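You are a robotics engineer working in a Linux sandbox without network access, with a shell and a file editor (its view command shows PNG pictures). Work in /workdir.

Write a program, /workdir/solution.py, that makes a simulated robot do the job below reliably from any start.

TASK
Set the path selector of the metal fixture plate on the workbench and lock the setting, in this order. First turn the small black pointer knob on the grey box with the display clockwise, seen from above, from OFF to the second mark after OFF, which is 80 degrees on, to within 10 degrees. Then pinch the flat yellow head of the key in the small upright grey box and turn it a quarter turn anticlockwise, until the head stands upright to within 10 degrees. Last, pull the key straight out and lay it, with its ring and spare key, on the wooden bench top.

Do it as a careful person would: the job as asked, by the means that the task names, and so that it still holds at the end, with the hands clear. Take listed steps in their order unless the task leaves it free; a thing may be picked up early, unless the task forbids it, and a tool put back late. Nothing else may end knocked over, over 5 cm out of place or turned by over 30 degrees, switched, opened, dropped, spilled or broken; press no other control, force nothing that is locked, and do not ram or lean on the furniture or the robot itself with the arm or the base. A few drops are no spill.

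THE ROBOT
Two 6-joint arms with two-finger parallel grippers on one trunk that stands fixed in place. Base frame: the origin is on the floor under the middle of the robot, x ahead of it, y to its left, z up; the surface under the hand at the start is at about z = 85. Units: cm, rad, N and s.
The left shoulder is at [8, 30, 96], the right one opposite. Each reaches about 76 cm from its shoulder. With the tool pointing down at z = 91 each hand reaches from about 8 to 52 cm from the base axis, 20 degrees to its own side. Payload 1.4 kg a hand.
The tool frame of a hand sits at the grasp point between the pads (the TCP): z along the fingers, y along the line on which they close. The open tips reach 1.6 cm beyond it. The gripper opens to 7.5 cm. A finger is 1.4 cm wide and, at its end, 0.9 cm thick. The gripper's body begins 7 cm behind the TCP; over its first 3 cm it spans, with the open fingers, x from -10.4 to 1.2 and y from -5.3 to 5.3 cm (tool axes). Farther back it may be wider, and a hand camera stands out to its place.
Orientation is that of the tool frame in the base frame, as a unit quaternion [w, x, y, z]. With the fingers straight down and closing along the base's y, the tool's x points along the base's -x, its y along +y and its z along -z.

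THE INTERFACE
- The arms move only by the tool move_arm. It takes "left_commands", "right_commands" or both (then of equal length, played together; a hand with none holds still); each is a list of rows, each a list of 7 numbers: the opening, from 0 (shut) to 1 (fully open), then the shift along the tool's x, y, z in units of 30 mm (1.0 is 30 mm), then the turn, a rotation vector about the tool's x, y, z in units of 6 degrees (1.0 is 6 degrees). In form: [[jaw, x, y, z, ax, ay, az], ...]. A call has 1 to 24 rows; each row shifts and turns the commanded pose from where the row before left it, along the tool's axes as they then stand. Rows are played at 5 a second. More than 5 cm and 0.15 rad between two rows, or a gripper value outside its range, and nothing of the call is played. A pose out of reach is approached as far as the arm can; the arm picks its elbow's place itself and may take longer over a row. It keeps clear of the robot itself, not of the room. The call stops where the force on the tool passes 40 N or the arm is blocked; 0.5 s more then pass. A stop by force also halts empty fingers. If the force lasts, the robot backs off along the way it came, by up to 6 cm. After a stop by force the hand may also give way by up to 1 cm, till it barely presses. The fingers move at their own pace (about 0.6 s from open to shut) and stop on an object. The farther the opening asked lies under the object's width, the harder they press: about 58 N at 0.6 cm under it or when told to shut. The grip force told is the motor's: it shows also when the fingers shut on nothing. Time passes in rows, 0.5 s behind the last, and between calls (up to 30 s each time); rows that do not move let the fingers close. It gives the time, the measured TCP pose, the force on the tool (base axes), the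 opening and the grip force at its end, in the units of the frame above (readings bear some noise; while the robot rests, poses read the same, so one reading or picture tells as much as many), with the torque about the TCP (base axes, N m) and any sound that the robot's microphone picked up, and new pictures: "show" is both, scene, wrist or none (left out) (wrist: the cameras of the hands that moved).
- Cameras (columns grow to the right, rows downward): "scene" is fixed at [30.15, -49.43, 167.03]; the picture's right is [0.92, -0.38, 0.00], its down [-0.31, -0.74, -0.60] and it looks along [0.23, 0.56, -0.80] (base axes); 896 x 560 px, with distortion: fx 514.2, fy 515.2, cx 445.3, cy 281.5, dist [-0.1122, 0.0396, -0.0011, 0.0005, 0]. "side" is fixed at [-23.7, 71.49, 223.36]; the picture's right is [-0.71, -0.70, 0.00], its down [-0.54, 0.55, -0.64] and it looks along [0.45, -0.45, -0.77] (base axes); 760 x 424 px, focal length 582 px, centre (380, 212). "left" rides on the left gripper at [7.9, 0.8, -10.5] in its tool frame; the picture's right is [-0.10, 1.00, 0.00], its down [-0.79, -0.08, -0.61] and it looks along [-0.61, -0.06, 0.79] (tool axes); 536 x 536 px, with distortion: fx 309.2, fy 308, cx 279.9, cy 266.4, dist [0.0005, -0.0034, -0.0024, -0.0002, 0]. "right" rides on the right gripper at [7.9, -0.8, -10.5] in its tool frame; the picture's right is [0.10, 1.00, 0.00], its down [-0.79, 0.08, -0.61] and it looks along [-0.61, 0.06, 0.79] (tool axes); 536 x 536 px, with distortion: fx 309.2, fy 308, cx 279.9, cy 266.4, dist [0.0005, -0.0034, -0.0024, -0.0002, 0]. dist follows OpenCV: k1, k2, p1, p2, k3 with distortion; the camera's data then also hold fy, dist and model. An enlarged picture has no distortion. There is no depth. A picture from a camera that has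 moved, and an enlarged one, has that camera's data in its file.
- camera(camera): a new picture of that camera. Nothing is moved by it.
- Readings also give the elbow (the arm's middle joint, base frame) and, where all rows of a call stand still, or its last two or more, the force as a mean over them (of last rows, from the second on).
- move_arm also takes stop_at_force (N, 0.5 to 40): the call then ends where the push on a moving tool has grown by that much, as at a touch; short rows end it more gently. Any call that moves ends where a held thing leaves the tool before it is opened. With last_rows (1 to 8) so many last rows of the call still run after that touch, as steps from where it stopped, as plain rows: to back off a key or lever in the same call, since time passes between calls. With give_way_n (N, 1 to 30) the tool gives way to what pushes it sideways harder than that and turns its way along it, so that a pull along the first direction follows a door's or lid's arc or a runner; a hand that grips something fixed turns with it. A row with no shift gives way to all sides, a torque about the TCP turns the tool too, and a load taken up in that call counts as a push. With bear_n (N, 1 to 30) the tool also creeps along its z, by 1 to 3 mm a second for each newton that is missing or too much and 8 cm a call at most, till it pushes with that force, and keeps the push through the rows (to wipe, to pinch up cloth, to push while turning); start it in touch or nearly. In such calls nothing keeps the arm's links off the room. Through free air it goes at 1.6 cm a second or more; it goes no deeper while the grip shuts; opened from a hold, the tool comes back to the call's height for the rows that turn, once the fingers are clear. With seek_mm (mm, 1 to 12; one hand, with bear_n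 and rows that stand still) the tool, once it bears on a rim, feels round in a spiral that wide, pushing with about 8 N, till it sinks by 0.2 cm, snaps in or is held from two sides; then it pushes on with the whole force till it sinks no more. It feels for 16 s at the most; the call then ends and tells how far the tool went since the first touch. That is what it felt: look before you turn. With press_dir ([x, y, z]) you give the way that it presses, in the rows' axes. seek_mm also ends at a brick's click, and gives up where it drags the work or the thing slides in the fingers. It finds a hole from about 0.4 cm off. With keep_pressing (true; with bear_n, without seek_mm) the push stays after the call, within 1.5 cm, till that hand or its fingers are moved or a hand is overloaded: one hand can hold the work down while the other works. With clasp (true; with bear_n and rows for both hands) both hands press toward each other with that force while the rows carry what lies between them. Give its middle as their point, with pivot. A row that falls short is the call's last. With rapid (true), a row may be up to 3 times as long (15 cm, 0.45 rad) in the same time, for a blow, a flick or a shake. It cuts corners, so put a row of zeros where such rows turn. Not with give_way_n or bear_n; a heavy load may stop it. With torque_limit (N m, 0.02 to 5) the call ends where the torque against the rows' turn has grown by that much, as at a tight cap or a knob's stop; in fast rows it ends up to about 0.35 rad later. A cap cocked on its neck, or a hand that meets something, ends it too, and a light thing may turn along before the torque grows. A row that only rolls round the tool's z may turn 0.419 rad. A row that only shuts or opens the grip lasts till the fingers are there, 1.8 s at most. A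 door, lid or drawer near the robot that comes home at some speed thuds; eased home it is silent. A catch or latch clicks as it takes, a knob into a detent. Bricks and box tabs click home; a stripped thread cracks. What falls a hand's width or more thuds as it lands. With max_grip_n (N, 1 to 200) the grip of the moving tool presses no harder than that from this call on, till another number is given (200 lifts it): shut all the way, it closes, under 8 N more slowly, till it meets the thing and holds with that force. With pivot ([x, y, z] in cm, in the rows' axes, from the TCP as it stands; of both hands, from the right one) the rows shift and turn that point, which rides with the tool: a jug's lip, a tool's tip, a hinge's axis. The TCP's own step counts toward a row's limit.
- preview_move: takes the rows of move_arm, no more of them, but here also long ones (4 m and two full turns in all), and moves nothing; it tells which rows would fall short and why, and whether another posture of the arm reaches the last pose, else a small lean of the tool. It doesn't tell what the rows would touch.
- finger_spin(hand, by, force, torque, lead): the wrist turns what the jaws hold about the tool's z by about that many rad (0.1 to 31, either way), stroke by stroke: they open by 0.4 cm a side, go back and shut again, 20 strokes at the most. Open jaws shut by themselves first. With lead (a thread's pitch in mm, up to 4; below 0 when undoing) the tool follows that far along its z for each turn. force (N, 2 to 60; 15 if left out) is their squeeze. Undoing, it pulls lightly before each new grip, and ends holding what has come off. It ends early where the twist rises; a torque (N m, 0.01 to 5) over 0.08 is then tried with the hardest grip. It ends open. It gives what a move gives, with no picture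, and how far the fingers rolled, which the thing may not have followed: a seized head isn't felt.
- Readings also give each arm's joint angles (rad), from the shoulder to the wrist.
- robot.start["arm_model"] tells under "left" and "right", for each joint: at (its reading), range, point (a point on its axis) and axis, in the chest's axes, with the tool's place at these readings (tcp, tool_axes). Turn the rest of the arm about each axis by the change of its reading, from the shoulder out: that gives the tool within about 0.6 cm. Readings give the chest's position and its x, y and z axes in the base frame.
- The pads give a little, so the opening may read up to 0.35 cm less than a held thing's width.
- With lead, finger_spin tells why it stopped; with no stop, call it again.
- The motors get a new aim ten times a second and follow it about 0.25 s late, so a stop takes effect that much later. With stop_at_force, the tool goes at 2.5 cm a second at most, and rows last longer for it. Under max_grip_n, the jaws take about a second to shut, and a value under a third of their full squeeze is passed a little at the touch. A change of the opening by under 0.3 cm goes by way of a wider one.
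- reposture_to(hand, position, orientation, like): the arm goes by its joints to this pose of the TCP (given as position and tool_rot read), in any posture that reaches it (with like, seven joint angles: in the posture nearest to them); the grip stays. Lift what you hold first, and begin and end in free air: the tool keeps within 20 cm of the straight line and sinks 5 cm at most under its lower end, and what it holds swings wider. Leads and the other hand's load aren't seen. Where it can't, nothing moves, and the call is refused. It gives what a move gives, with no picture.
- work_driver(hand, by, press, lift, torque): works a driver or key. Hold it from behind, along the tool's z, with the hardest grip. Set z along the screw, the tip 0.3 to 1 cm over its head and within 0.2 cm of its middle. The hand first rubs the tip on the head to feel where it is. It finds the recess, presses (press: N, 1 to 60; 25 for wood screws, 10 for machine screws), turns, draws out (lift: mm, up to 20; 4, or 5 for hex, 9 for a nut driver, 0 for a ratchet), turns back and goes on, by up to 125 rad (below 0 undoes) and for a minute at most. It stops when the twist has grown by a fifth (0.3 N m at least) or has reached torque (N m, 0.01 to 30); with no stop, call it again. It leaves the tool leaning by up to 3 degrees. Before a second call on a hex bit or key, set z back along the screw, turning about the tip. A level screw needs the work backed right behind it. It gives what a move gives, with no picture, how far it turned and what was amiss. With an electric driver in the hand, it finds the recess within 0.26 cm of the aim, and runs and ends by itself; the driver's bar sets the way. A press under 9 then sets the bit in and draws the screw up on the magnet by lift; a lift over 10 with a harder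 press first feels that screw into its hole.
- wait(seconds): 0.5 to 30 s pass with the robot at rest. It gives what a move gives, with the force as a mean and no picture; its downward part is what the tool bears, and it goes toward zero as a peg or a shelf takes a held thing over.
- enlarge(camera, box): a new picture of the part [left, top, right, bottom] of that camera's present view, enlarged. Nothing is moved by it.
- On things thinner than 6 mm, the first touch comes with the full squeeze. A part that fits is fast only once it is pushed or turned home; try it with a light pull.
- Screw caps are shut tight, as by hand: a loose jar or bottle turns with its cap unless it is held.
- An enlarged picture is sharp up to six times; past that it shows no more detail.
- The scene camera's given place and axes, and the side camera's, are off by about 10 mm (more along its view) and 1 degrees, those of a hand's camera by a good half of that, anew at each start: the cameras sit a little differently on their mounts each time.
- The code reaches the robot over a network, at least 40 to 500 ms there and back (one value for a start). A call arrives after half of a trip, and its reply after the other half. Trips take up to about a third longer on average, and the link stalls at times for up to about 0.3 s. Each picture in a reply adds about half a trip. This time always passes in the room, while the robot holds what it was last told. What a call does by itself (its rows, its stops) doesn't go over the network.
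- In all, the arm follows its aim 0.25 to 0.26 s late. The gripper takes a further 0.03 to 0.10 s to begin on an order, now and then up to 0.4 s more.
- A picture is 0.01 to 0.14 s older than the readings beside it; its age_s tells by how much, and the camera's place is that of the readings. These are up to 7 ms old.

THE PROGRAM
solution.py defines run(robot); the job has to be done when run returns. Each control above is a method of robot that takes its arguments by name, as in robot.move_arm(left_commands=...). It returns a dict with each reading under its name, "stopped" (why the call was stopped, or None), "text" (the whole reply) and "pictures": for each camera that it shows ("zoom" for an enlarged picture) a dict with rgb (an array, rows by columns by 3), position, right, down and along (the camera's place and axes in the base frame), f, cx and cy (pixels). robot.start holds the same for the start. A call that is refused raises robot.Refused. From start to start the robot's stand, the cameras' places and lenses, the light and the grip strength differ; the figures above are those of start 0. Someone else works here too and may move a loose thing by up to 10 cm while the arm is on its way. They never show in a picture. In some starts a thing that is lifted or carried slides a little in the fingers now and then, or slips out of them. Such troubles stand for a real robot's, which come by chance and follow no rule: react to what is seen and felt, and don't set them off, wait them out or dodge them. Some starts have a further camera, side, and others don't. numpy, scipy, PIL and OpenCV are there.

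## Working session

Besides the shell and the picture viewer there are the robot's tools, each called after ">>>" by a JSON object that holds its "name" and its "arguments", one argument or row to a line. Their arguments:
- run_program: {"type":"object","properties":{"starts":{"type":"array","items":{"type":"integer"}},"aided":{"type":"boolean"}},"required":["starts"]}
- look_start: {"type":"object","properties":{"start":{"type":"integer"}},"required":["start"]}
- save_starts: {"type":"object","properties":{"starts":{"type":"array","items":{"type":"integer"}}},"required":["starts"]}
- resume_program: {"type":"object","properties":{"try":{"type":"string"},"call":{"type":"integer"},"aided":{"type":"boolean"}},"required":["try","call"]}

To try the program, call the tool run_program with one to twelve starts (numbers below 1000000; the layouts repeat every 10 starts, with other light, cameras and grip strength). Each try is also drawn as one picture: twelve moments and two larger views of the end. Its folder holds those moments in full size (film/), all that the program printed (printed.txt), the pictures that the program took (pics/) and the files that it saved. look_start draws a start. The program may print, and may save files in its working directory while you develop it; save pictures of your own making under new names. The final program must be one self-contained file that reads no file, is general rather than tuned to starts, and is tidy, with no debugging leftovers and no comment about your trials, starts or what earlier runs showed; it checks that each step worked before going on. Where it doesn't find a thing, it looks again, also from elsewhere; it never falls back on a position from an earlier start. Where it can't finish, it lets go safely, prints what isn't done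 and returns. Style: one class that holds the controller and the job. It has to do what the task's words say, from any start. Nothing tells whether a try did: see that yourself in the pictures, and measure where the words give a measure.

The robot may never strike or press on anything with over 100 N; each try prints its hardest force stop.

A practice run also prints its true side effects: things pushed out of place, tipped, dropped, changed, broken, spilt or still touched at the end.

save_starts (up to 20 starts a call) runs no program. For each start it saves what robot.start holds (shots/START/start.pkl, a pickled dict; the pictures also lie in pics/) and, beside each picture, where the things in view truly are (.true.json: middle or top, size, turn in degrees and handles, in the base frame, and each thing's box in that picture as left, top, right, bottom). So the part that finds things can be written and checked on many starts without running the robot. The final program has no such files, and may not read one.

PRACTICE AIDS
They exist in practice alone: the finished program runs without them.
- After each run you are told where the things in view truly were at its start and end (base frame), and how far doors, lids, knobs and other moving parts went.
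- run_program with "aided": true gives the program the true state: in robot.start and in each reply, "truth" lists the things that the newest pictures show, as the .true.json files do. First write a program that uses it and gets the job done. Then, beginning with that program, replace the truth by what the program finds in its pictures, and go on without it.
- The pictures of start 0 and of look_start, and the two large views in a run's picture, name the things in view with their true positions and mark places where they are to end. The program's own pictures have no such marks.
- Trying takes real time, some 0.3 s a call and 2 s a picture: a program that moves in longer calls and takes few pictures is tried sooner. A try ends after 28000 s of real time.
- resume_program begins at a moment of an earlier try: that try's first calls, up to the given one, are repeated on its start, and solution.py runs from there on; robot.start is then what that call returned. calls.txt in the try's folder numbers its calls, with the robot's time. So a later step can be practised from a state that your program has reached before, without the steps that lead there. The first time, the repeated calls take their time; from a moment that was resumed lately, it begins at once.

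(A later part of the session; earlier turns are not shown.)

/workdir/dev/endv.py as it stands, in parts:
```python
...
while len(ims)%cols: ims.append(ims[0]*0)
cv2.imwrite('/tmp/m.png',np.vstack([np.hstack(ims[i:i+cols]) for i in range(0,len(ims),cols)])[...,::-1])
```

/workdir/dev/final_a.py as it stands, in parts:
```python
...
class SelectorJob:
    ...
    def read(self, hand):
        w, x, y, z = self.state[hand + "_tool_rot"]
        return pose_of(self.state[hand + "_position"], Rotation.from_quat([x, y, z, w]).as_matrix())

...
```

>>> {"name": "run_program", "arguments": {
  "starts": [100,211,322,433,544,655,766,877,988,1099]
}}

```text
start 100: the program ran to its end; ended at 144 s after 93 calls; force stops 0; side effects: none; picture: runs/017_start100/film.png
truly, at the start (base frame, cm): path selector middle [70.5, -8.5, 91.9], turned to 0.0 degrees (shut 0.0, open 120.0); fixture key switch middle [65.1, 11.0, 94.1], turned to 90.0 degrees (shut 0.0, open 90.0); plain spare fixture key middle [62.1, 11.1, 90.9], turned to 0.0 degrees (shut 0.0, open 80.0); fixture key ring middle [62.1, 11.0, 93.0], turned to 88.7 degrees (shut 0.0, open 360.0); fixture key middle [63.7, 11.0, 94.1], turned -3.0 degrees; left bench drawer middle [56.3, 11.7, 70.3], slid to 0.0 (shut 0.0, open 40.0); pointer stand middle [70.0, 35.0, 88.0], turned -90.0 degrees; teach pointer middle [70.0, 34.7, 92.6], turned -90.0 degrees; touch pad one middle [69.5, 21.0, 92.1], slid to -0.0 (shut 0.0, open 0.5); parts pallet middle [72.5, -35.0, 86.5], turned -90.0 degrees; path clear button middle [69.0, -13.8, 91.6], slid to -0.0 (shut 0.0, open 0.4); right bench drawer middle [56.3, -57.8, 70.3], slid to 0.0 (shut 0.0, open 40.0); touch pad three middle [73.5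, 11.0, 96.1], slid to -0.0 (shut 0.0, open 0.5); touch pad five middle [68.5, 1.0, 91.1], slid to -0.0 (shut 0.0, open 0.5)
truly, at the end (base frame, cm): path selector middle [70.5, -8.5, 91.9], turned to 79.2 degrees (shut 0.0, open 120.0); fixture key switch middle [65.1, 11.0, 94.1], turned to 0.7 degrees (shut 0.0, open 90.0); plain spare fixture key middle [51.2, 10.7, 86.0], turned to -32.7 degrees (shut 0.0, open 80.0); fixture key ring middle [51.9, 8.8, 86.1], turned to -43.7 degrees (shut 0.0, open 360.0); fixture key middle [53.6, 7.8, 85.8], turned -99.0 degrees; teach pointer middle [70.0, 34.7, 92.6], turned -90.0 degrees; touch pad one middle [69.5, 21.0, 92.1], slid to -0.0 (shut 0.0, open 0.5); pointer stand middle [70.0, 35.0, 88.0], turned -90.0 degrees; path clear button middle [69.0, -13.8, 91.6], slid to -0.0 (shut 0.0, open 0.4); parts pallet middle [72.5, -35.0, 86.5], turned -90.0 degrees; left bench drawer middle [56.3, 11.7, 70.3], slid to 0.0 (shut 0.0, open 40.0); touch pad three middle [73.5, 11.0, 96.1], slid to -0.0 (shut 0.0, open 0.5); touch pad five middle [68.5, 1.0, 91.1], slid to -0.0 (shut 0.0, open 0.5); right bench drawer middle [56.3, -57.8, 70.3], slid to 0.0 (shut 0.0, open 40.0)
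truly, parts that move: path selector turns from 0 (shut) to 120 (open) degrees: 0 at the start, 0 to 79.2 on the way, 79.2 at the end; fixture key switch turns from 0 (shut) to 90 (open) degrees: 90 at the start, 0.7 to 90 on the way, 0.7 at the end; plain spare fixture key turns from 0 (shut) to 80 (open) degrees: 0 at the start, -66 to 13.9 on the way, -32.7 at the end; fixture key ring turns from 0 (shut) to 360 (open) degrees: 88.7 at the start, -43.7 to 88.7 on the way, -43.7 at the end; left bench drawer slides from 0 (shut) to 400 (open) mm: 0 at the start, 0 to 0 on the way, 0 at the end; touch pad one slides from 0 (shut) to 5 (open) mm: -0 at the start, -0 to -0 on the way, -0 at the end; path clear button slides from 0 (shut) to 4 (open) mm: -0 at the start, -0 to -0 on the way, -0 at the end; right bench drawer slides from 0 (shut) to 400 (open) mm: 0 at the start, 0 to 0 on the way, 0 at the end
set the selector: 80 degrees from OFF
turn the key: 92 degrees
pull the key out: ok
lay the key on the bench: 11 cm from the plate

start 211: the program ran to its end; ended at 133 s after 85 calls; force stops 0; side effects: none; picture: runs/017_start211/film.png
truly, at the start (base frame, cm): path selector middle [65.5, -13.5, 91.9], turned to 0.0 degrees (shut 0.0, open 120.0); fixture key switch middle [60.1, 6.0, 94.1], turned to 90.0 degrees (shut 0.0, open 90.0); pointer stand middle [65.0, 30.0, 88.0], turned -90.0 degrees; teach pointer middle [65.0, 29.7, 92.6], turned -90.0 degrees; path clear button middle [64.0, -18.8, 91.6], slid to -0.0 (shut 0.0, open 0.4); touch pad one middle [64.5, 16.0, 92.1], slid to -0.0 (shut 0.0, open 0.5); parts pallet middle [67.5, -40.0, 86.5], turned -90.0 degrees; plain spare fixture key middle [57.1, 6.1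, 90.9], turned to 0.0 degrees (shut 0.0, open 80.0); fixture key ring middle [57.1, 6.0, 93.0], turned to 88.7 degrees (shut 0.0, open 360.0); fixture key middle [58.7, 6.0, 94.1], turned -3.0 degrees; left bench drawer middle [51.3, 6.7, 70.3], slid to 0.0 (shut 0.0, open 40.0); touch pad five middle [63.5, -4.0, 91.1], slid to -0.0 (shut 0.0, open 0.5); touch pad three middle [68.5, 6.0, 96.1], slid to -0.0 (shut 0.0, open 0.5); right bench drawer middle [51.3, -62.8, 70.3], slid to 0.0 (shut 0.0, open 40.0); sponge middle [79.0, 40.0, 86.6]; dull sleeve middle [83.0, -32.0, 88.1], turned -90.0 degrees
truly, at the end (base frame, cm): path selector middle [65.5, -13.5, 91.9], turned to 79.6 degrees (shut 0.0, open 120.0); fixture key switch middle [60.1, 6.0, 94.1], turned to 1.1 degrees (shut 0.0, open 90.0); teach pointer middle [65.0, 29.7, 92.6], turned -90.0 degrees; path clear button middle [64.0, -18.8, 91.6], slid to -0.0 (shut 0.0, open 0.4); plain spare fixture key middle [45.9, 5.7, 86.0], turned to -32.8 degrees (shut 0.0, open 80.0); pointer stand middle [65.0, 30.0, 88.0], turned -90.0 degrees; touch pad one middle [64.5, 16.0, 92.1], slid to -0.0 (shut 0.0, open 0.5); fixture key ring middle [46.8, 3.8, 86.1], turned to -42.3 degrees (shut 0.0, open 360.0); fixture key middle [48.6, 3.0, 85.8], turned -95.0 degrees; parts pallet middle [67.5, -40.0, 86.5], turned -90.0 degrees; touch pad five middle [63.5, -4.0, 91.1], slid to -0.0 (shut 0.0, open 0.5); touch pad three middle [68.5, 6.0, 96.1], slid to -0.0 (shut 0.0, open 0.5); left bench drawer middle [51.3, 6.7, 70.3], slid to 0.0 (shut 0.0, open 40.0); touch pad two middle [78.5, 15.0, 102.1], slid to -0.0 (shut 0.0, open 0.5); touch pad six middle [75.5, -6.0, 99.1], slid to -0.0 (shut 0.0, open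 0.5); sponge middle [79.0, 40.0, 86.6]
truly, parts that move: path selector turns from 0 (shut) to 120 (open) degrees: 0 at the start, 0 to 79.8 on the way, 79.6 at the end; fixture key switch turns from 0 (shut) to 90 (open) degrees: 90 at the start, 1.1 to 90 on the way, 1.1 at the end; path clear button slides from 0 (shut) to 4 (open) mm: -0 at the start, -0 to -0 on the way, -0 at the end; touch pad one slides from 0 (shut) to 5 (open) mm: -0 at the start, -0 to -0 on the way, -0 at the end; plain spare fixture key turns from 0 (shut) to 80 (open) degrees: 0 at the start, -69.3 to 15.6 on the way, -32.8 at the end; fixture key ring turns from 0 (shut) to 360 (open) degrees: 88.7 at the start, -42.3 to 88.7 on the way, -42.3 at the end; left bench drawer slides from 0 (shut) to 400 (open) mm: 0 at the start, 0 to 0 on the way, 0 at the end; touch pad five slides from 0 (shut) to 5 (open) mm: -0 at the start, -0 to -0 on the way, -0 at the end
set the selector: 80 degrees from OFF
turn the key: 92 degrees
pull the key out: ok
lay the key on the bench: 11 cm from the plate

start 322: the program ran to its end; ended at 151 s after 85 calls; force stops 0; side effects: none; picture: runs/017_start322/film.png
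truly, at the start (base frame, cm): path selector middle [65.5, -8.5, 91.9], turned to 0.0 degrees (shut 0.0, open 120.0); fixture key switch middle [60.1, 11.0, 94.1], turned to 90.0 degrees (shut 0.0, open 90.0); plain spare fixture key middle [57.1, 11.1, 90.9], turned to 0.0 degrees (shut 0.0, open 80.0); pointer stand middle [65.0, 35.0, 88.0], turned -90.0 degrees; fixture key ring middle [57.1, 11.0, 93.0], turned to 88.7 degrees (shut 0.0, open 360.0); teach pointer middle [65.0, 34.7, 92.6], turned -90.0 degrees; touch pad one middle [64.5, 21.0, 92.1], slid to -0.0 (shut 0.0, open 0.5); fixture key middle [58.7, 11.0, 94.1], turned -3.0 degrees; left bench drawer middle [51.3, 11.7, 70.3], slid to 0.0 (shut 0.0, open 40.0); parts pallet middle [67.5, -35.0, 86.5], turned -90.0 degrees; path clear button middle [64.0, -13.8, 91.6], slid to -0.0 (shut 0.0, open 0.4); right bench drawer middle [51.3, -57.8, 70.3], slid to 0.0 (shut 0.0, open 40.0); touch pad three middle [68.5, 11.0, 96.1], slid to -0.0 (shut 0.0, open 0.5); touch pad five middle [63.5, 1.0, 91.1], slid to -0.0 (shut 0.0, open 0.5); sponge middle [79.0, 45.0, 86.6]; touch pad two middle [78.5, 20.0, 102.1], slid to -0.0 (shut 0.0, open 0.5)
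truly, at the end (base frame, cm): path selector middle [65.5, -8.5, 91.9], turned to 78.6 degrees (shut 0.0, open 120.0); fixture key switch middle [60.1, 11.0, 94.1], turned to 0.8 degrees (shut 0.0, open 90.0); plain spare fixture key middle [45.9, 10.9, 86.0], turned to -32.4 degrees (shut 0.0, open 80.0); fixture key ring middle [46.7, 9.0, 86.1], turned to -43.0 degrees (shut 0.0, open 360.0); teach pointer middle [65.0, 34.7, 92.6], turned -90.0 degrees; fixture key middle [48.4, 8.1, 85.8], turned -96.0 degrees; touch pad one middle [64.5, 21.0, 92.1], slid to -0.0 (shut 0.0, open 0.5); pointer stand middle [65.0, 35.0, 88.0], turned -90.0 degrees; path clear button middle [64.0, -13.8, 91.6], slid to -0.0 (shut 0.0, open 0.4); parts pallet middle [67.5, -35.0, 86.5], turned -90.0 degrees; touch pad three middle [68.5, 11.0, 96.1], slid to -0.0 (shut 0.0, open 0.5); left bench drawer middle [51.3, 11.7, 70.3], slid to 0.0 (shut 0.0, open 40.0); touch pad five middle [63.5, 1.0, 91.1], slid to -0.0 (shut 0.0, open 0.5); touch pad two middle [78.5, 20.0, 102.1], slid to -0.0 (shut 0.0, open 0.5); right bench drawer middle [51.3, -57.8, 70.3], slid to 0.0 (shut 0.0, open 40.0); granite surface plate middle [68.5, -61.0, 87.0], turned -90.0 degrees
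truly, parts that move: path selector turns from 0 (shut) to 120 (open) degrees: 0 at the start, 0 to 78.7 on the way, 78.6 at the end; fixture key switch turns from 0 (shut) to 90 (open) degrees: 90 at the start, 0.8 to 90 on the way, 0.8 at the end; plain spare fixture key turns from 0 (shut) to 80 (open) degrees: 0 at the start, -77.9 to 15.4 on the way, -32.4 at the end; fixture key ring turns from 0 (shut) to 360 (open) degrees: 88.7 at the start, -43 to 88.7 on the way, -43 at the end; touch pad one slides from 0 (shut) to 5 (open) mm: -0 at the start, -0 to -0 on the way, -0 at the end; left bench drawer slides from 0 (shut) to 400 (open) mm: 0 at the start, 0 to 0 on the way, 0 at the end; path clear button slides from 0 (shut) to 4 (open) mm: -0 at the start, -0 to -0 on the way, -0 at the end; right bench drawer slides from 0 (shut) to 400 (open) mm: 0 at the start, 0 to 0 on the way, 0 at the end
set the selector: 80 degrees from OFF
turn the key: 92 degrees
pull the key out: ok
lay the key on the bench: 11 cm from the plate

start 433: the program ran to its end; ended at 135 s after 87 calls; force stops 0; side effects: none; picture: runs/017_start433/film.png
truly, at the start (base frame, cm): path selector middle [70.5, -8.5, 91.9], turned to 0.0 degrees (shut 0.0, open 120.0); fixture key switch middle [65.1, 11.0, 94.1], turned to 90.0 degrees (shut 0.0, open 90.0); plain spare fixture key middle [62.1, 11.1, 90.9], turned to 0.0 degrees (shut 0.0, open 80.0); fixture key ring middle [62.1, 11.0, 93.0], turned to 88.7 degrees (shut 0.0, open 360.0); fixture key middle [63.7, 11.0, 94.1], turned -3.0 degrees; pointer stand middle [70.0, 35.0, 88.0], turned -90.0 degrees; left bench drawer middle [56.3, 11.7, 70.3], slid to 0.0 (shut 0.0, open 40.0);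 teach pointer middle [70.0, 34.7, 92.6], turned -90.0 degrees; touch pad one middle [69.5, 21.0, 92.1], slid to -0.0 (shut 0.0, open 0.5); parts pallet middle [72.5, -35.0, 86.5], turned -90.0 degrees; path clear button middle [69.0, -13.8, 91.6], slid to -0.0 (shut 0.0, open 0.4); right bench drawer middle [56.3, -57.8, 70.3], slid to 0.0 (shut 0.0, open 40.0); touch pad three middle [73.5, 11.0, 96.1], slid to -0.0 (shut 0.0, open 0.5); touch pad five middle [68.5, 1.0, 91.1], slid to -0.0 (shut 0.0, open 0.5)
truly, at the end (base frame, cm): path selector middle [70.5, -8.5, 91.9], turned to 78.2 degrees (shut 0.0, open 120.0); fixture key switch middle [65.1, 11.0, 94.1], turned to 0.9 degrees (shut 0.0, open 90.0); plain spare fixture key middle [51.3, 10.5, 86.0], turned to -36.0 degrees (shut 0.0, open 80.0); fixture key ring middle [52.3, 8.7, 86.1], turned to -41.5 degrees (shut 0.0, open 360.0); fixture key middle [54.0, 7.9, 85.8], turned -95.0 degrees; teach pointer middle [70.0, 34.7, 92.6], turned -90.0 degrees; touch pad one middle [69.5, 21.0, 92.1], slid to -0.0 (shut 0.0, open 0.5); pointer stand middle [70.0, 35.0, 88.0], turned -90.0 degrees; path clear button middle [69.0, -13.8, 91.6], slid to -0.0 (shut 0.0, open 0.4); parts pallet middle [72.5, -35.0, 86.5], turned -90.0 degrees; left bench drawer middle [56.3, 11.7, 70.3], slid to 0.0 (shut 0.0, open 40.0); touch pad three middle [73.5, 11.0, 96.1], slid to -0.0 (shut 0.0, open 0.5); touch pad five middle [68.5, 1.0, 91.1], slid to -0.0 (shut 0.0, open 0.5); right bench drawer middle [56.3, -57.8, 70.3], slid to 0.0 (shut 0.0, open 40.0)
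truly, parts that move: path selector turns from 0 (shut) to 120 (open) degrees: 0 at the start, 0 to 78.2 on the way, 78.2 at the end; fixture key switch turns from 0 (shut) to 90 (open) degrees: 90 at the start, 0.9 to 90 on the way, 0.9 at the end; plain spare fixture key turns from 0 (shut) to 80 (open) degrees: 0 at the start, -64.6 to 15.9 on the way, -36 at the end; fixture key ring turns from 0 (shut) to 360 (open) degrees: 88.7 at the start, -41.5 to 88.7 on the way, -41.5 at the end; left bench drawer slides from 0 (shut) to 400 (open) mm: 0 at the start, 0 to 0 on the way, 0 at the end; touch pad one slides from 0 (shut) to 5 (open) mm: -0 at the start, -0 to -0 on the way, -0 at the end; path clear button slides from 0 (shut) to 4 (open) mm: -0 at the start, -0 to -0 on the way, -0 at the end; right bench drawer slides from 0 (shut) to 400 (open) mm: 0 at the start, 0 to 0 on the way, 0 at the end
set the selector: 80 degrees from OFF
turn the key: 93 degrees
pull the key out: ok
lay the key on the bench: 11 cm from the plate

start 544: the program ran to its end; ended at 152 s after 85 calls; force stops 0; side effects: none; picture: runs/017_start544/film.png
truly, at the start (base frame, cm): path selector middle [65.5, -13.5, 91.9], turned to 0.0 degrees (shut 0.0, open 120.0); fixture key switch middle [60.1, 6.0, 94.1], turned to 90.0 degrees (shut 0.0, open 90.0); pointer stand middle [65.0, 30.0, 88.0], turned -90.0 degrees; teach pointer middle [65.0, 29.7, 92.6], turned -90.0 degrees; path clear button middle [64.0, -18.8, 91.6], slid to -0.0 (shut 0.0, open 0.4); touch pad one middle [64.5, 16.0, 92.1], slid to -0.0 (shut 0.0, open 0.5); parts pallet middle [67.5, -40.0, 86.5], turned -90.0 degrees; plain spare fixture key middle [57.1, 6.1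, 90.9], turned to 0.0 degrees (shut 0.0, open 80.0); fixture key middle [58.7, 6.0, 94.1], turned -3.0 degrees; left bench drawer middle [51.3, 6.7, 70.3], slid to 0.0 (shut 0.0, open 40.0); touch pad five middle [63.5, -4.0, 91.1], slid to -0.0 (shut 0.0, open 0.5); touch pad three middle [68.5, 6.0, 96.1], slid to -0.0 (shut 0.0, open 0.5); right bench drawer middle [51.3, -62.8, 70.3], slid to 0.0 (shut 0.0, open 40.0); sponge middle [79.0, 40.0, 86.6]; dull sleeve middle [83.0, -32.0, 88.1], turned -90.0 degrees; touch pad two middle [78.5, 15.0, 102.1], slid to -0.0 (shut 0.0, open 0.5)
truly, at the end (base frame, cm): path selector middle [65.5, -13.5, 91.9], turned to 78.3 degrees (shut 0.0, open 120.0); fixture key switch middle [60.1, 6.0, 94.1], turned to 0.7 degrees (shut 0.0, open 90.0); teach pointer middle [65.0, 29.7, 92.6], turned -90.0 degrees; path clear button middle [64.0, -18.8, 91.6], slid to -0.0 (shut 0.0, open 0.4); pointer stand middle [65.0, 30.0, 88.0], turned -90.0 degrees; plain spare fixture key middle [46.0, 5.5, 86.0], turned to -43.4 degrees (shut 0.0, open 80.0); touch pad one middle [64.5, 16.0, 92.1], slid to -0.0 (shut 0.0, open 0.5); fixture key ring middle [46.9, 3.7, 86.1], turned to -43.9 degrees (shut 0.0, open 360.0); fixture key middle [48.6, 2.8, 85.8], turned -97.0 degrees; parts pallet middle [67.5, -40.0, 86.5], turned -90.0 degrees; touch pad five middle [63.5, -4.0, 91.1], slid to -0.0 (shut 0.0, open 0.5); touch pad three middle [68.5, 6.0, 96.1], slid to -0.0 (shut 0.0, open 0.5); left bench drawer middle [51.3, 6.7, 70.3], slid to 0.0 (shut 0.0, open 40.0); touch pad two middle [78.5, 15.0, 102.1], slid to -0.0 (shut 0.0, open 0.5); touch pad six middle [75.5, -6.0, 99.1], slid to -0.0 (shut 0.0, open 0.5); sponge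 middle [79.0, 40.0, 86.6]
truly, parts that move: path selector turns from 0 (shut) to 120 (open) degrees: 0 at the start, 0 to 78.5 on the way, 78.3 at the end; fixture key switch turns from 0 (shut) to 90 (open) degrees: 90 at the start, 0.7 to 90 on the way, 0.7 at the end; path clear button slides from 0 (shut) to 4 (open) mm: -0 at the start, -0 to -0 on the way, -0 at the end; touch pad one slides from 0 (shut) to 5 (open) mm: -0 at the start, -0 to -0 on the way, -0 at the end; plain spare fixture key turns from 0 (shut) to 80 (open) degrees: 0 at the start, -68.1 to 15.2 on the way, -43.4 at the end; left bench drawer slides from 0 (shut) to 400 (open) mm: 0 at the start, 0 to 0 on the way, 0 at the end; touch pad five slides from 0 (shut) to 5 (open) mm: -0 at the start, -0 to -0 on the way, -0 at the end; touch pad three slides from 0 (shut) to 5 (open) mm: -0 at the start, -0 to -0 on the way, -0 at the end
set the selector: 80 degrees from OFF
turn the key: 92 degrees
pull the key out: ok
lay the key on the bench: 11 cm from the plate

start 655: the program ran to its end; ended at 137 s after 88 calls; force stops 0; side effects: none; picture: runs/017_start655/film.png
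truly, at the start (base frame, cm): path selector middle [65.5, -8.5, 91.9], turned to 0.0 degrees (shut 0.0, open 120.0); fixture key switch middle [60.1, 11.0, 94.1], turned to 90.0 degrees (shut 0.0, open 90.0); plain spare fixture key middle [57.1, 11.1, 90.9], turned to 0.0 degrees (shut 0.0, open 80.0); pointer stand middle [65.0, 35.0, 88.0], turned -90.0 degrees; fixture key ring middle [57.1, 11.0, 93.0], turned to 88.7 degrees (shut 0.0, open 360.0); teach pointer middle [65.0, 34.7, 92.6], turned -90.0 degrees; touch pad one middle [64.5, 21.0, 92.1], slid to -0.0 (shut 0.0, open 0.5); fixture key middle [58.7, 11.0, 94.1], turned -3.0 degrees; parts pallet middle [67.5, -35.0, 86.5], turned -90.0 degrees; left bench drawer middle [51.3, 11.7, 70.3], slid to 0.0 (shut 0.0, open 40.0); path clear button middle [64.0, -13.8, 91.6], slid to -0.0 (shut 0.0, open 0.4); touch pad three middle [68.5, 11.0, 96.1], slid to -0.0 (shut 0.0, open 0.5); touch pad five middle [63.5, 1.0, 91.1], slid to -0.0 (shut 0.0, open 0.5); granite surface plate middle [68.5, -61.0, 87.0], turned -90.0 degrees; touch pad two middle [78.5, 20.0, 102.1], slid to -0.0 (shut 0.0, open 0.5); sponge middle [79.0, 45.0, 86.6]
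truly, at the end (base frame, cm): path selector middle [65.5, -8.5, 91.9], turned to 79.4 degrees (shut 0.0, open 120.0); fixture key switch middle [60.1, 11.0, 94.1], turned to 0.0 degrees (shut 0.0, open 90.0); plain spare fixture key middle [46.0, 11.0, 86.1], turned to -48.7 degrees (shut 0.0, open 80.0); fixture key ring middle [47.0, 9.3, 86.1], turned to -40.7 degrees (shut 0.0, open 360.0); teach pointer middle [65.0, 34.7, 92.6], turned -90.0 degrees; fixture key middle [48.7, 8.3, 85.8], turned -100.0 degrees; touch pad one middle [64.5, 21.0, 92.1], slid to -0.0 (shut 0.0, open 0.5); pointer stand middle [65.0, 35.0, 88.0], turned -90.0 degrees; path clear button middle [64.0, -13.8, 91.6], slid to -0.0 (shut 0.0, open 0.4); parts pallet middle [67.5, -35.0, 86.5], turned -90.0 degrees; touch pad three middle [68.5, 11.0, 96.1], slid to -0.0 (shut 0.0, open 0.5); left bench drawer middle [51.3, 11.7, 70.3], slid to 0.0 (shut 0.0, open 40.0); touch pad five middle [63.5, 1.0, 91.1], slid to -0.0 (shut 0.0, open 0.5); touch pad two middle [78.5, 20.0, 102.1], slid to -0.0 (shut 0.0, open 0.5); granite surface plate middle [68.5, -61.0, 87.0], turned -90.0 degrees; sponge middle [79.0, 45.0, 86.6]
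truly, parts that move: path selector turns from 0 (shut) to 120 (open) degrees: 0 at the start, 0 to 79.4 on the way, 79.4 at the end; fixture key switch turns from 0 (shut) to 90 (open) degrees: 90 at the start, -0 to 90 on the way, 0 at the end; plain spare fixture key turns from 0 (shut) to 80 (open) degrees: 0 at the start, -62.1 to 14.6 on the way, -48.7 at the end; fixture key ring turns from 0 (shut) to 360 (open) degrees: 88.7 at the start, -40.7 to 88.7 on the way, -40.7 at the end; touch pad one slides from 0 (shut) to 5 (open) mm: -0 at the start, -0 to -0 on the way, -0 at the end; left bench drawer slides from 0 (shut) to 400 (open) mm: 0 at the start, 0 to 0 on the way, 0 at the end; path clear button slides from 0 (shut) to 4 (open) mm: -0 at the start, -0 to -0 on the way, -0 at the end; touch pad three slides from 0 (shut) to 5 (open) mm: -0 at the start, -0 to -0 on the way, -0 at the end
set the selector: 80 degrees from OFF
turn the key: 92 degrees
pull the key out: ok
lay the key on the bench: 11 cm from the plate

start 766: the program ran to its end; ended at 167 s after 85 calls; force stops 0; side effects: none; picture: runs/017_start766/film.png
truly, at the start (base frame, cm): path selector middle [70.5, -8.5, 91.9], turned to 0.0 degrees (shut 0.0, open 120.0); fixture key switch middle [65.1, 11.0, 94.1], turned to 90.0 degrees (shut 0.0, open 90.0); plain spare fixture key middle [62.1, 11.1, 90.9], turned to 0.0 degrees (shut 0.0, open 80.0); fixture key middle [63.7, 11.0, 94.1], turned -3.0 degrees; pointer stand middle [70.0, 35.0, 88.0], turned -90.0 degrees; left bench drawer middle [56.3, 11.7, 70.3], slid to 0.0 (shut 0.0, open 40.0); teach pointer middle [70.0, 34.7, 92.6], turned -90.0 degrees; touch pad one middle [69.5,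 21.0, 92.1], slid to -0.0 (shut 0.0, open 0.5); parts pallet middle [72.5, -35.0, 86.5], turned -90.0 degrees; path clear button middle [69.0, -13.8, 91.6], slid to -0.0 (shut 0.0, open 0.4); right bench drawer middle [56.3, -57.8, 70.3], slid to 0.0 (shut 0.0, open 40.0); touch pad three middle [73.5, 11.0, 96.1], slid to -0.0 (shut 0.0, open 0.5); touch pad five middle [68.5, 1.0, 91.1], slid to -0.0 (shut 0.0, open 0.5)
truly, at the end (base frame, cm): path selector middle [70.5, -8.5, 91.9], turned to 79.0 degrees (shut 0.0, open 120.0); fixture key switch middle [65.1, 11.0, 94.1], turned to 0.0 degrees (shut 0.0, open 90.0); plain spare fixture key middle [51.1, 10.9, 86.0], turned to -29.4 degrees (shut 0.0, open 80.0); fixture key ring middle [52.0, 9.0, 86.1], turned to -41.3 degrees (shut 0.0, open 360.0); fixture key middle [53.7, 8.2, 85.8], turned -94.0 degrees; teach pointer middle [70.0, 34.7, 92.6], turned -90.0 degrees; touch pad one middle [69.5, 21.0, 92.1], slid to -0.0 (shut 0.0, open 0.5); pointer stand middle [70.0, 35.0, 88.0], turned -90.0 degrees; path clear button middle [69.0, -13.8, 91.6], slid to -0.0 (shut 0.0, open 0.4); parts pallet middle [72.5, -35.0, 86.5], turned -90.0 degrees; touch pad three middle [73.5, 11.0, 96.1], slid to -0.0 (shut 0.0, open 0.5); left bench drawer middle [56.3, 11.7, 70.3], slid to 0.0 (shut 0.0, open 40.0); touch pad five middle [68.5, 1.0, 91.1], slid to -0.0 (shut 0.0, open 0.5); touch pad two middle [83.5, 20.0, 102.1], slid to -0.0 (shut 0.0, open 0.5); right bench drawer middle [56.3, -57.8, 70.3], slid to 0.0 (shut 0.0, open 40.0)
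truly, parts that move: path selector turns from 0 (shut) to 120 (open) degrees: 0 at the start, 0 to 79 on the way, 79 at the end; fixture key switch turns from 0 (shut) to 90 (open) degrees: 90 at the start, -0 to 90 on the way, 0 at the end; plain spare fixture key turns from 0 (shut) to 80 (open) degrees: 0 at the start, -68.4 to 16.2 on the way, -29.4 at the end; left bench drawer slides from 0 (shut) to 400 (open) mm: 0 at the start, 0 to 0 on the way, 0 at the end; touch pad one slides from 0 (shut) to 5 (open) mm: -0 at the start, -0 to -0 on the way, -0 at the end; path clear button slides from 0 (shut) to 4 (open) mm: -0 at the start, -0 to -0 on the way, -0 at the end; right bench drawer slides from 0 (shut) to 400 (open) mm: 0 at the start, 0 to 0 on the way, 0 at the end; touch pad three slides from 0 (shut) to 5 (open) mm: -0 at the start, -0 to -0 on the way, -0 at the end
set the selector: 80 degrees from OFF
turn the key: 92 degrees
pull the key out: ok
lay the key on the bench: 11 cm from the plate

start 877: the program ran to its end; ended at 134 s after 87 calls; force stops 0; side effects: none; picture: runs/017_start877/film.png
truly, at the start (base frame, cm): path selector middle [65.5, -13.5, 91.9], turned to 0.0 degrees (shut 0.0, open 120.0); fixture key switch middle [60.1, 6.0, 94.1], turned to 90.0 degrees (shut 0.0, open 90.0); pointer stand middle [65.0, 30.0, 88.0], turned -90.0 degrees; teach pointer middle [65.0, 29.7, 92.6], turned -90.0 degrees; path clear button middle [64.0, -18.8, 91.6], slid to -0.0 (shut 0.0, open 0.4); touch pad one middle [64.5, 16.0, 92.1], slid to -0.0 (shut 0.0, open 0.5); plain spare fixture key middle [57.1, 6.1, 90.9], turned to 0.0 degrees (shut 0.0, open 80.0); parts pallet middle [67.5, -40.0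, 86.5], turned -90.0 degrees; fixture key ring middle [57.1, 6.0, 93.0], turned to 88.7 degrees (shut 0.0, open 360.0); fixture key middle [58.7, 6.0, 94.1], turned -3.0 degrees; left bench drawer middle [51.3, 6.7, 70.3], slid to 0.0 (shut 0.0, open 40.0); touch pad five middle [63.5, -4.0, 91.1], slid to -0.0 (shut 0.0, open 0.5); touch pad three middle [68.5, 6.0, 96.1], slid to -0.0 (shut 0.0, open 0.5); right bench drawer middle [51.3, -62.8, 70.3], slid to 0.0 (shut 0.0, open 40.0); sponge middle [79.0, 40.0, 86.6]; dull sleeve middle [83.0, -32.0, 88.1], turned -90.0 degrees
truly, at the end (base frame, cm): path selector middle [65.5, -13.5, 91.9], turned to 79.5 degrees (shut 0.0, open 120.0); fixture key switch middle [60.1, 6.0, 94.1], turned to 0.5 degrees (shut 0.0, open 90.0); teach pointer middle [65.0, 29.7, 92.6], turned -90.0 degrees; path clear button middle [64.0, -18.8, 91.6], slid to -0.0 (shut 0.0, open 0.4); pointer stand middle [65.0, 30.0, 88.0], turned -90.0 degrees; plain spare fixture key middle [45.9, 5.2, 86.0], turned to -38.5 degrees (shut 0.0, open 80.0); touch pad one middle [64.5, 16.0, 92.1], slid to -0.0 (shut 0.0, open 0.5); fixture key ring middle [47.1, 3.5, 86.1], turned to -50.2 degrees (shut 0.0, open 360.0); fixture key middle [49.0, 2.9, 85.8], turned -84.0 degrees; parts pallet middle [67.5, -40.0, 86.5], turned -90.0 degrees; touch pad five middle [63.5, -4.0, 91.1], slid to -0.0 (shut 0.0, open 0.5); touch pad three middle [68.5, 6.0, 96.1], slid to -0.0 (shut 0.0, open 0.5); left bench drawer middle [51.3, 6.7, 70.3], slid to 0.0 (shut 0.0, open 40.0); touch pad two middle [78.5, 15.0, 102.1], slid to -0.0 (shut 0.0, open 0.5); sponge middle [79.0, 40.0, 86.6]; touch pad six middle [75.5, -6.0, 99.1], slid to -0.0 (shut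 0.0, open 0.5)
truly, parts that move: path selector turns from 0 (shut) to 120 (open) degrees: 0 at the start, 0 to 79.5 on the way, 79.5 at the end; fixture key switch turns from 0 (shut) to 90 (open) degrees: 90 at the start, 0.5 to 90 on the way, 0.5 at the end; path clear button slides from 0 (shut) to 4 (open) mm: -0 at the start, -0 to -0 on the way, -0 at the end; touch pad one slides from 0 (shut) to 5 (open) mm: -0 at the start, -0 to -0 on the way, -0 at the end; plain spare fixture key turns from 0 (shut) to 80 (open) degrees: 0 at the start, -64.1 to 15.5 on the way, -38.5 at the end; fixture key ring turns from 0 (shut) to 360 (open) degrees: 88.7 at the start, -50.2 to 88.7 on the way, -50.2 at the end; left bench drawer slides from 0 (shut) to 400 (open) mm: 0 at the start, 0 to 0 on the way, 0 at the end; touch pad five slides from 0 (shut) to 5 (open) mm: -0 at the start, -0 to -0 on the way, -0 at the end
set the selector: 80 degrees from OFF
turn the key: 92 degrees
pull the key out: ok
lay the key on the bench: 10 cm from the plate

start 988: the program ran to its end; ended at 169 s after 83 calls; force stops 0; side effects: none; picture: runs/017_start988/film.png
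truly, at the start (base frame, cm): path selector middle [65.5, -8.5, 91.9], turned to 0.0 degrees (shut 0.0, open 120.0); fixture key switch middle [60.1, 11.0, 94.1], turned to 90.0 degrees (shut 0.0, open 90.0); plain spare fixture key middle [57.1, 11.1, 90.9], turned to 0.0 degrees (shut 0.0, open 80.0); pointer stand middle [65.0, 35.0, 88.0], turned -90.0 degrees; fixture key ring middle [57.1, 11.0, 93.0], turned to 88.7 degrees (shut 0.0, open 360.0); teach pointer middle [65.0, 34.7, 92.6], turned -90.0 degrees; touch pad one middle [64.5, 21.0, 92.1], slid to -0.0 (shut 0.0, open 0.5); fixture key middle [58.7, 11.0, 94.1], turned -3.0 degrees; left bench drawer middle [51.3, 11.7, 70.3], slid to 0.0 (shut 0.0, open 40.0); parts pallet middle [67.5, -35.0, 86.5], turned -90.0 degrees; path clear button middle [64.0, -13.8, 91.6], slid to -0.0 (shut 0.0, open 0.4); touch pad three middle [68.5, 11.0, 96.1], slid to -0.0 (shut 0.0, open 0.5); right bench drawer middle [51.3, -57.8, 70.3], slid to 0.0 (shut 0.0, open 40.0); touch pad five middle [63.5, 1.0, 91.1], slid to -0.0 (shut 0.0, open 0.5); sponge middle [79.0, 45.0, 86.6]; touch pad two middle [78.5, 20.0, 102.1], slid to -0.0 (shut 0.0, open 0.5)
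truly, at the end (base frame, cm): path selector middle [65.5, -8.5, 91.9], turned to 78.9 degrees (shut 0.0, open 120.0); fixture key switch middle [60.1, 11.0, 94.1], turned to 0.9 degrees (shut 0.0, open 90.0); plain spare fixture key middle [46.0, 10.4, 86.0], turned to -30.5 degrees (shut 0.0, open 80.0); fixture key ring middle [47.0, 8.6, 86.1], turned to -42.4 degrees (shut 0.0, open 360.0); teach pointer middle [65.0, 34.7, 92.6], turned -90.0 degrees; fixture key middle [48.9, 7.9, 85.8], turned -91.0 degrees; touch pad one middle [64.5, 21.0, 92.1], slid to -0.0 (shut 0.0, open 0.5); pointer stand middle [65.0, 35.0, 88.0], turned -90.0 degrees; path clear button middle [64.0, -13.8, 91.6], slid to -0.0 (shut 0.0, open 0.4); parts pallet middle [67.5, -35.0, 86.5], turned -90.0 degrees; touch pad three middle [68.5, 11.0, 96.1], slid to -0.0 (shut 0.0, open 0.5); left bench drawer middle [51.3, 11.7, 70.3], slid to 0.0 (shut 0.0, open 40.0); touch pad five middle [63.5, 1.0, 91.1], slid to -0.0 (shut 0.0, open 0.5); touch pad two middle [78.5, 20.0, 102.1], slid to -0.0 (shut 0.0, open 0.5); right bench drawer middle [51.3, -57.8, 70.3], slid to 0.0 (shut 0.0, open 40.0); sponge middle [79.0, 45.0, 86.6]
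truly, parts that move: path selector turns from 0 (shut) to 120 (open) degrees: 0 at the start, 0 to 78.9 on the way, 78.9 at the end; fixture key switch turns from 0 (shut) to 90 (open) degrees: 90 at the start, 0.9 to 90 on the way, 0.9 at the end; plain spare fixture key turns from 0 (shut) to 80 (open) degrees: 0 at the start, -61 to 15.6 on the way, -30.5 at the end; fixture key ring turns from 0 (shut) to 360 (open) degrees: 88.7 at the start, -42.4 to 88.7 on the way, -42.4 at the end; touch pad one slides from 0 (shut) to 5 (open) mm: -0 at the start, -0 to -0 on the way, -0 at the end; left bench drawer slides from 0 (shut) to 400 (open) mm: 0 at the start, 0 to 0 on the way, 0 at the end; path clear button slides from 0 (shut) to 4 (open) mm: -0 at the start, -0 to -0 on the way, -0 at the end; touch pad three slides from 0 (shut) to 5 (open) mm: -0 at the start, -0 to -0 on the way, -0 at the end
set the selector: 80 degrees from OFF
turn the key: 92 degrees
pull the key out: ok
lay the key on the bench: 11 cm from the plate

start 1099: the program ran to its end; ended at 137 s after 88 calls; force stops 0; side effects: none; picture: runs/017_start1099/film.png
truly, at the start (base frame, cm): path selector middle [70.5, -8.5, 91.9], turned to 0.0 degrees (shut 0.0, open 120.0); fixture key switch middle [65.1, 11.0, 94.1], turned to 90.0 degrees (shut 0.0, open 90.0); plain spare fixture key middle [62.1, 11.1, 90.9], turned to 0.0 degrees (shut 0.0, open 80.0); fixture key ring middle [62.1, 11.0, 93.0], turned to 88.7 degrees (shut 0.0, open 360.0); fixture key middle [63.7, 11.0, 94.1], turned -3.0 degrees; left bench drawer middle [56.3, 11.7, 70.3], slid to 0.0 (shut 0.0, open 40.0); pointer stand middle [70.0, 35.0, 88.0], turned -90.0 degrees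; teach pointer middle [70.0, 34.7, 92.6], turned -90.0 degrees; touch pad one middle [69.5, 21.0, 92.1], slid to -0.0 (shut 0.0, open 0.5); parts pallet middle [72.5, -35.0, 86.5], turned -90.0 degrees; path clear button middle [69.0, -13.8, 91.6], slid to -0.0 (shut 0.0, open 0.4); right bench drawer middle [56.3, -57.8, 70.3], slid to 0.0 (shut 0.0, open 40.0); touch pad three middle [73.5, 11.0, 96.1], slid to -0.0 (shut 0.0, open 0.5); touch pad five middle [68.5, 1.0, 91.1], slid to -0.0 (shut 0.0, open 0.5)
truly, at the end (base frame, cm): path selector middle [70.5, -8.5, 91.9], turned to 78.4 degrees (shut 0.0, open 120.0); fixture key switch middle [65.1, 11.0, 94.1], turned to 0.9 degrees (shut 0.0, open 90.0); plain spare fixture key middle [51.2, 10.4, 86.0], turned to -39.1 degrees (shut 0.0, open 80.0); fixture key ring middle [52.2, 8.6, 86.1], turned to -44.6 degrees (shut 0.0, open 360.0); fixture key middle [53.9, 7.8, 85.8], turned -93.0 degrees; teach pointer middle [70.0, 34.7, 92.6], turned -90.0 degrees; touch pad one middle [69.5, 21.0, 92.1], slid to -0.0 (shut 0.0, open 0.5); pointer stand middle [70.0, 35.0, 88.0], turned -90.0 degrees; path clear button middle [69.0, -13.8, 91.6], slid to -0.0 (shut 0.0, open 0.4); parts pallet middle [72.5, -35.0, 86.5], turned -90.0 degrees; left bench drawer middle [56.3, 11.7, 70.3], slid to 0.0 (shut 0.0, open 40.0); touch pad three middle [73.5, 11.0, 96.1], slid to -0.0 (shut 0.0, open 0.5); touch pad five middle [68.5, 1.0, 91.1], slid to -0.0 (shut 0.0, open 0.5); right bench drawer middle [56.3, -57.8, 70.3], slid to 0.0 (shut 0.0, open 40.0)
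truly, parts that move: path selector turns from 0 (shut) to 120 (open) degrees: 0 at the start, 0 to 78.5 on the way, 78.4 at the end; fixture key switch turns from 0 (shut) to 90 (open) degrees: 90 at the start, 0.9 to 90 on the way, 0.9 at the end; plain spare fixture key turns from 0 (shut) to 80 (open) degrees: 0 at the start, -69.1 to 12.8 on the way, -39.1 at the end; fixture key ring turns from 0 (shut) to 360 (open) degrees: 88.7 at the start, -44.6 to 88.7 on the way, -44.6 at the end; left bench drawer slides from 0 (shut) to 400 (open) mm: 0 at the start, 0 to 0 on the way, 0 at the end; touch pad one slides from 0 (shut) to 5 (open) mm: -0 at the start, -0 to -0 on the way, -0 at the end; path clear button slides from 0 (shut) to 4 (open) mm: -0 at the start, -0 to -0 on the way, -0 at the end; right bench drawer slides from 0 (shut) to 400 (open) mm: 0 at the start, 0 to 0 on the way, 0 at the end
set the selector: 80 degrees from OFF
turn the key: 92 degrees
pull the key out: ok
lay the key on the bench: 11 cm from the plate
```

```bash
cd /workdir; cmp solution.py runs/017_start100/solution.py && echo same; ls runs/017_start100/pics | grep png | tr '\n' ' ' | cut -c1-900; echo; python - <<'E'
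import ast,re,glob,cv2,numpy as np
src=open('solution.py').read(); t=ast.parse(src)
names=[n.name for n in ast.walk(t) if isinstance(n,(ast.FunctionDef,ast.ClassDef))]+[x.id for n in t.body if isinstance(n,ast.Assign) for tg in n.targets for x in ast.walk(tg) if isinstance(x,ast.Name)]+[a.asname or a.name for n in t.body if isinstance(n,(ast.Import,ast.ImportFrom)) for a in n.names]
print('unused:',[n for n in names if len(re.findall(r'\b'+n+r'\b',src))<2]); print('classes:',[n.name for n in t.body if isinstance(n,ast.ClassDef)])
top,bot=[],[]
for d in sorted(glob.glob('runs/017_*'),key=lambda d:int(d.split('start')[1])):
    z=sorted(glob.glob(d+'/pics/*zoom*.png')); l=sorted(glob.glob(d+'/pics/*left.png'))
    a=cv2.resize(cv2.imread(z[1])[::-1,::-1],(300,300),interpolation=cv2.INTER_AREA)
    b=cv2.resize(cv2.imread(l[-1])[::-1,::-1][150:536,75:461],(300,300),interpolation=cv2.INTER_AREA)
    top.append(cv2.putText(a,d.split('_')[1],(4,18),0,.6,(0,255,255),2)); bot.append(b)
cv2.imwrite('/tmp/m.png',np.vstack([np.hstack(r) for r in (top[:5],bot[:5],top[5:],bot[5:])]))
E
```

```text
same
000_left.png 000_right.png 000_scene.png 000_side.png 004_right.png 005_zoom.png 008_right.png 010_right.png 013_right.png 015_right.png 017_right.png 020_right.png 022_right.png 035_right.png 036_zoom.png 041_left.png 042_zoom.png 045_left.png 046_zoom.png 050_left.png 052_left.png 055_left.png 057_left.png 059_left.png 062_left.png 065_left.png 068_left.png 070_left.png 073_left.png 075_left.png 077_left.png 080_left.png 082_left.png 084_left.png 086_left.png 089_left.png 091_left.png 093_left.png 096_left.png 098_left.png 100_left.png 107_left.png 108_zoom.png 111_left.png 112_zoom.png 

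unused: ['__init__']
classes: ['SelectorJob']
```

View /tmp/m.png

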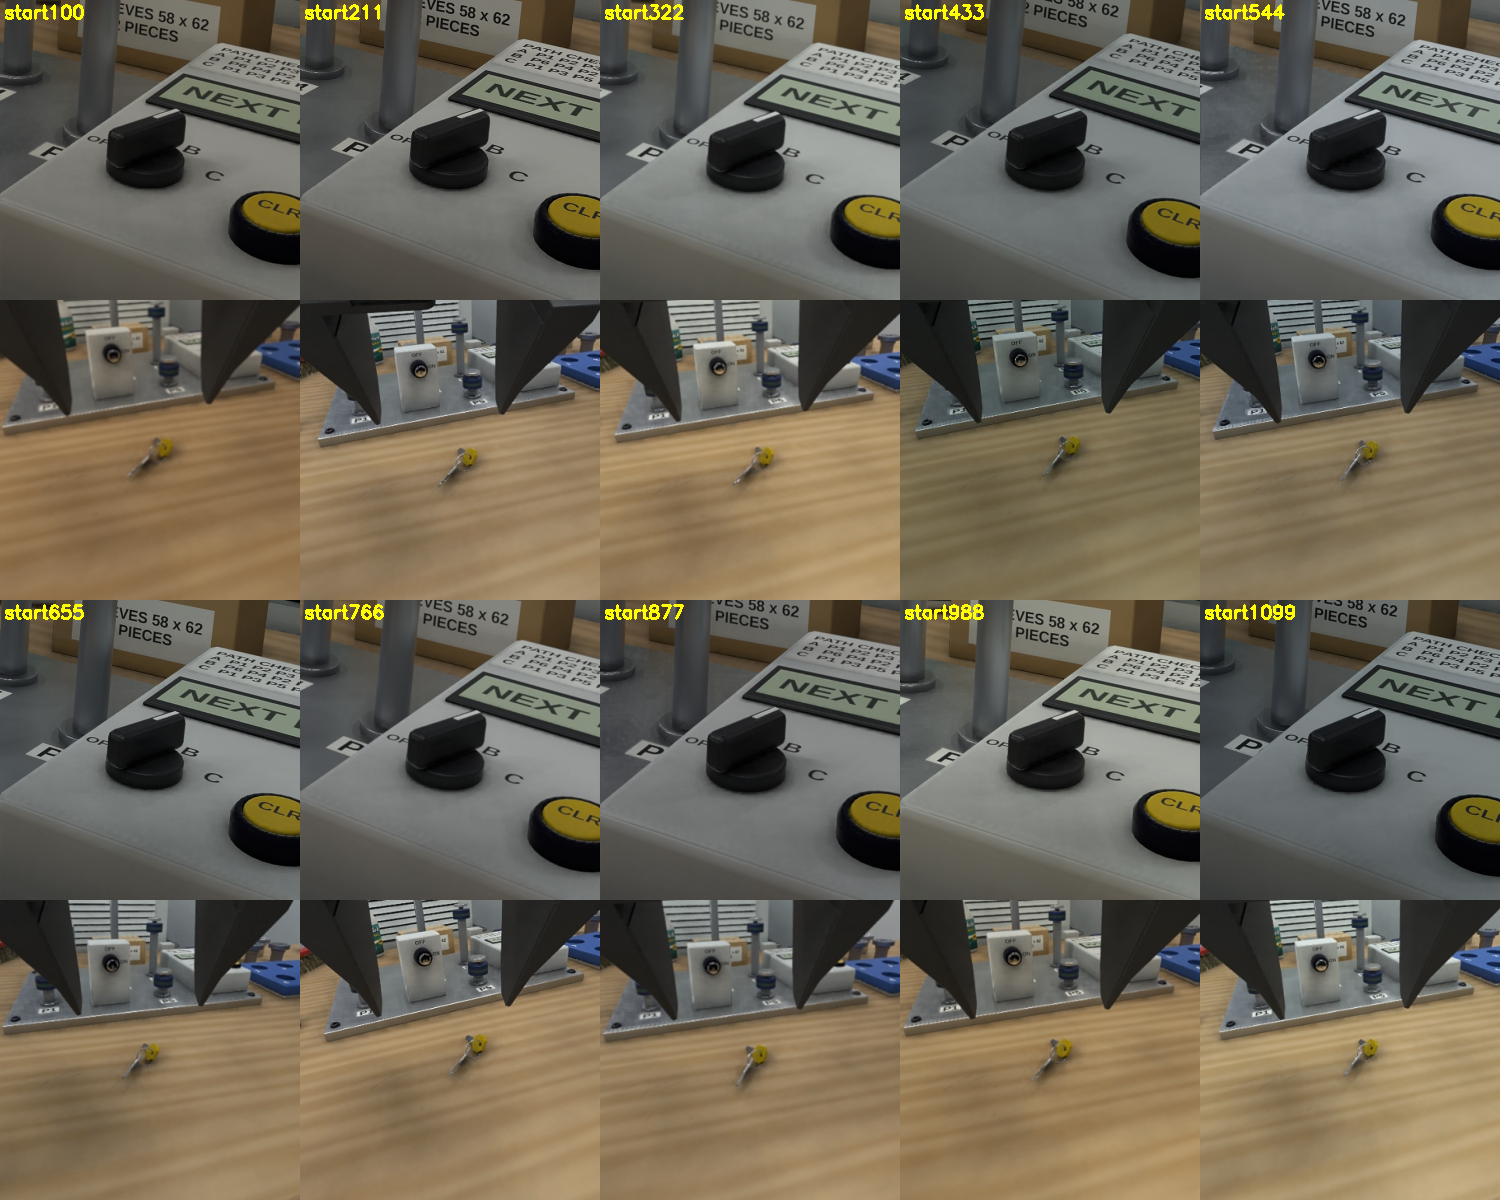

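View /workdir/runs/017_start877/film.png

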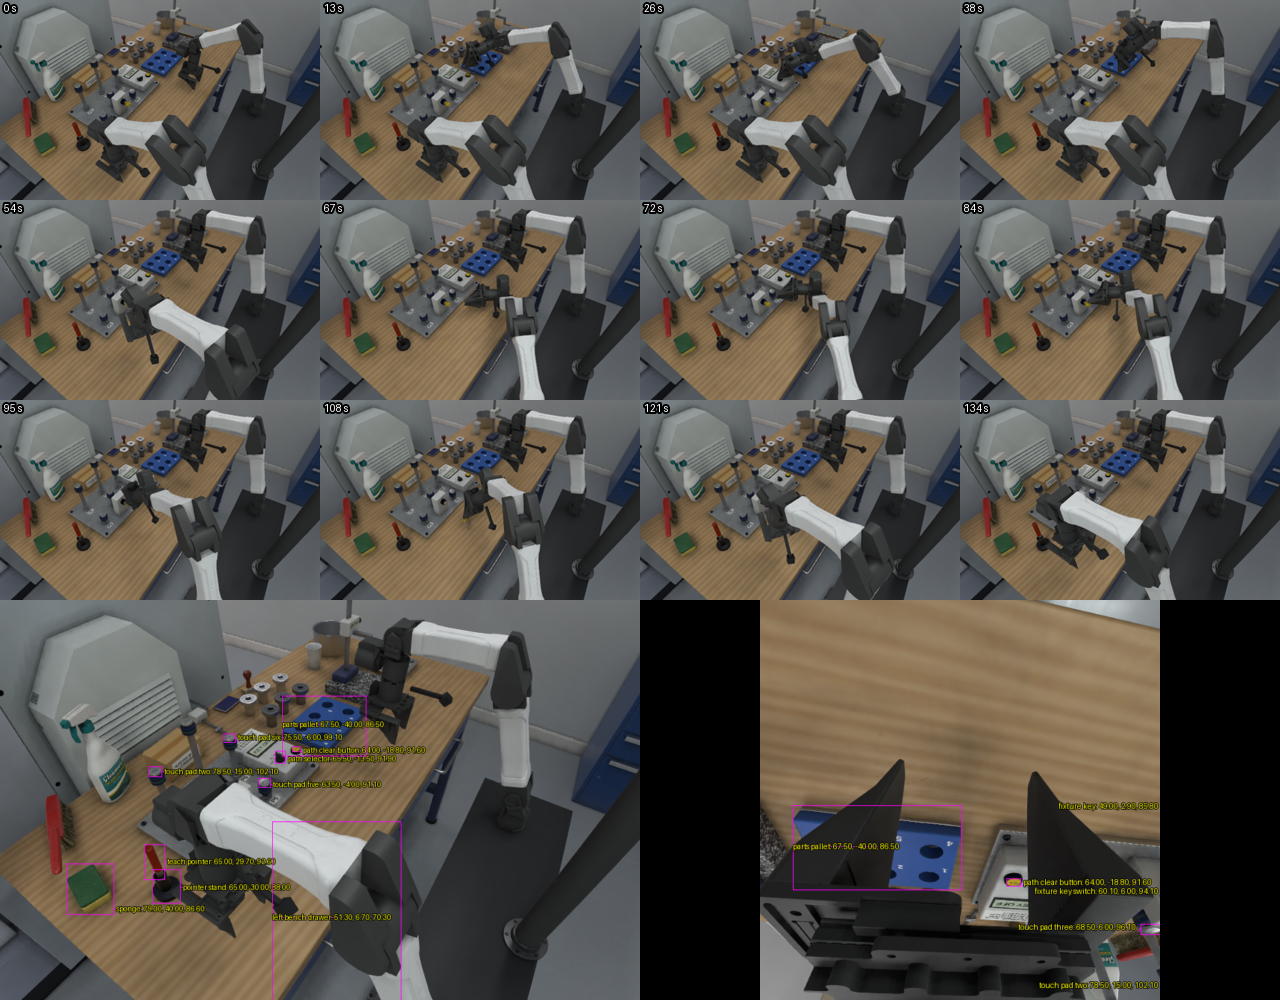

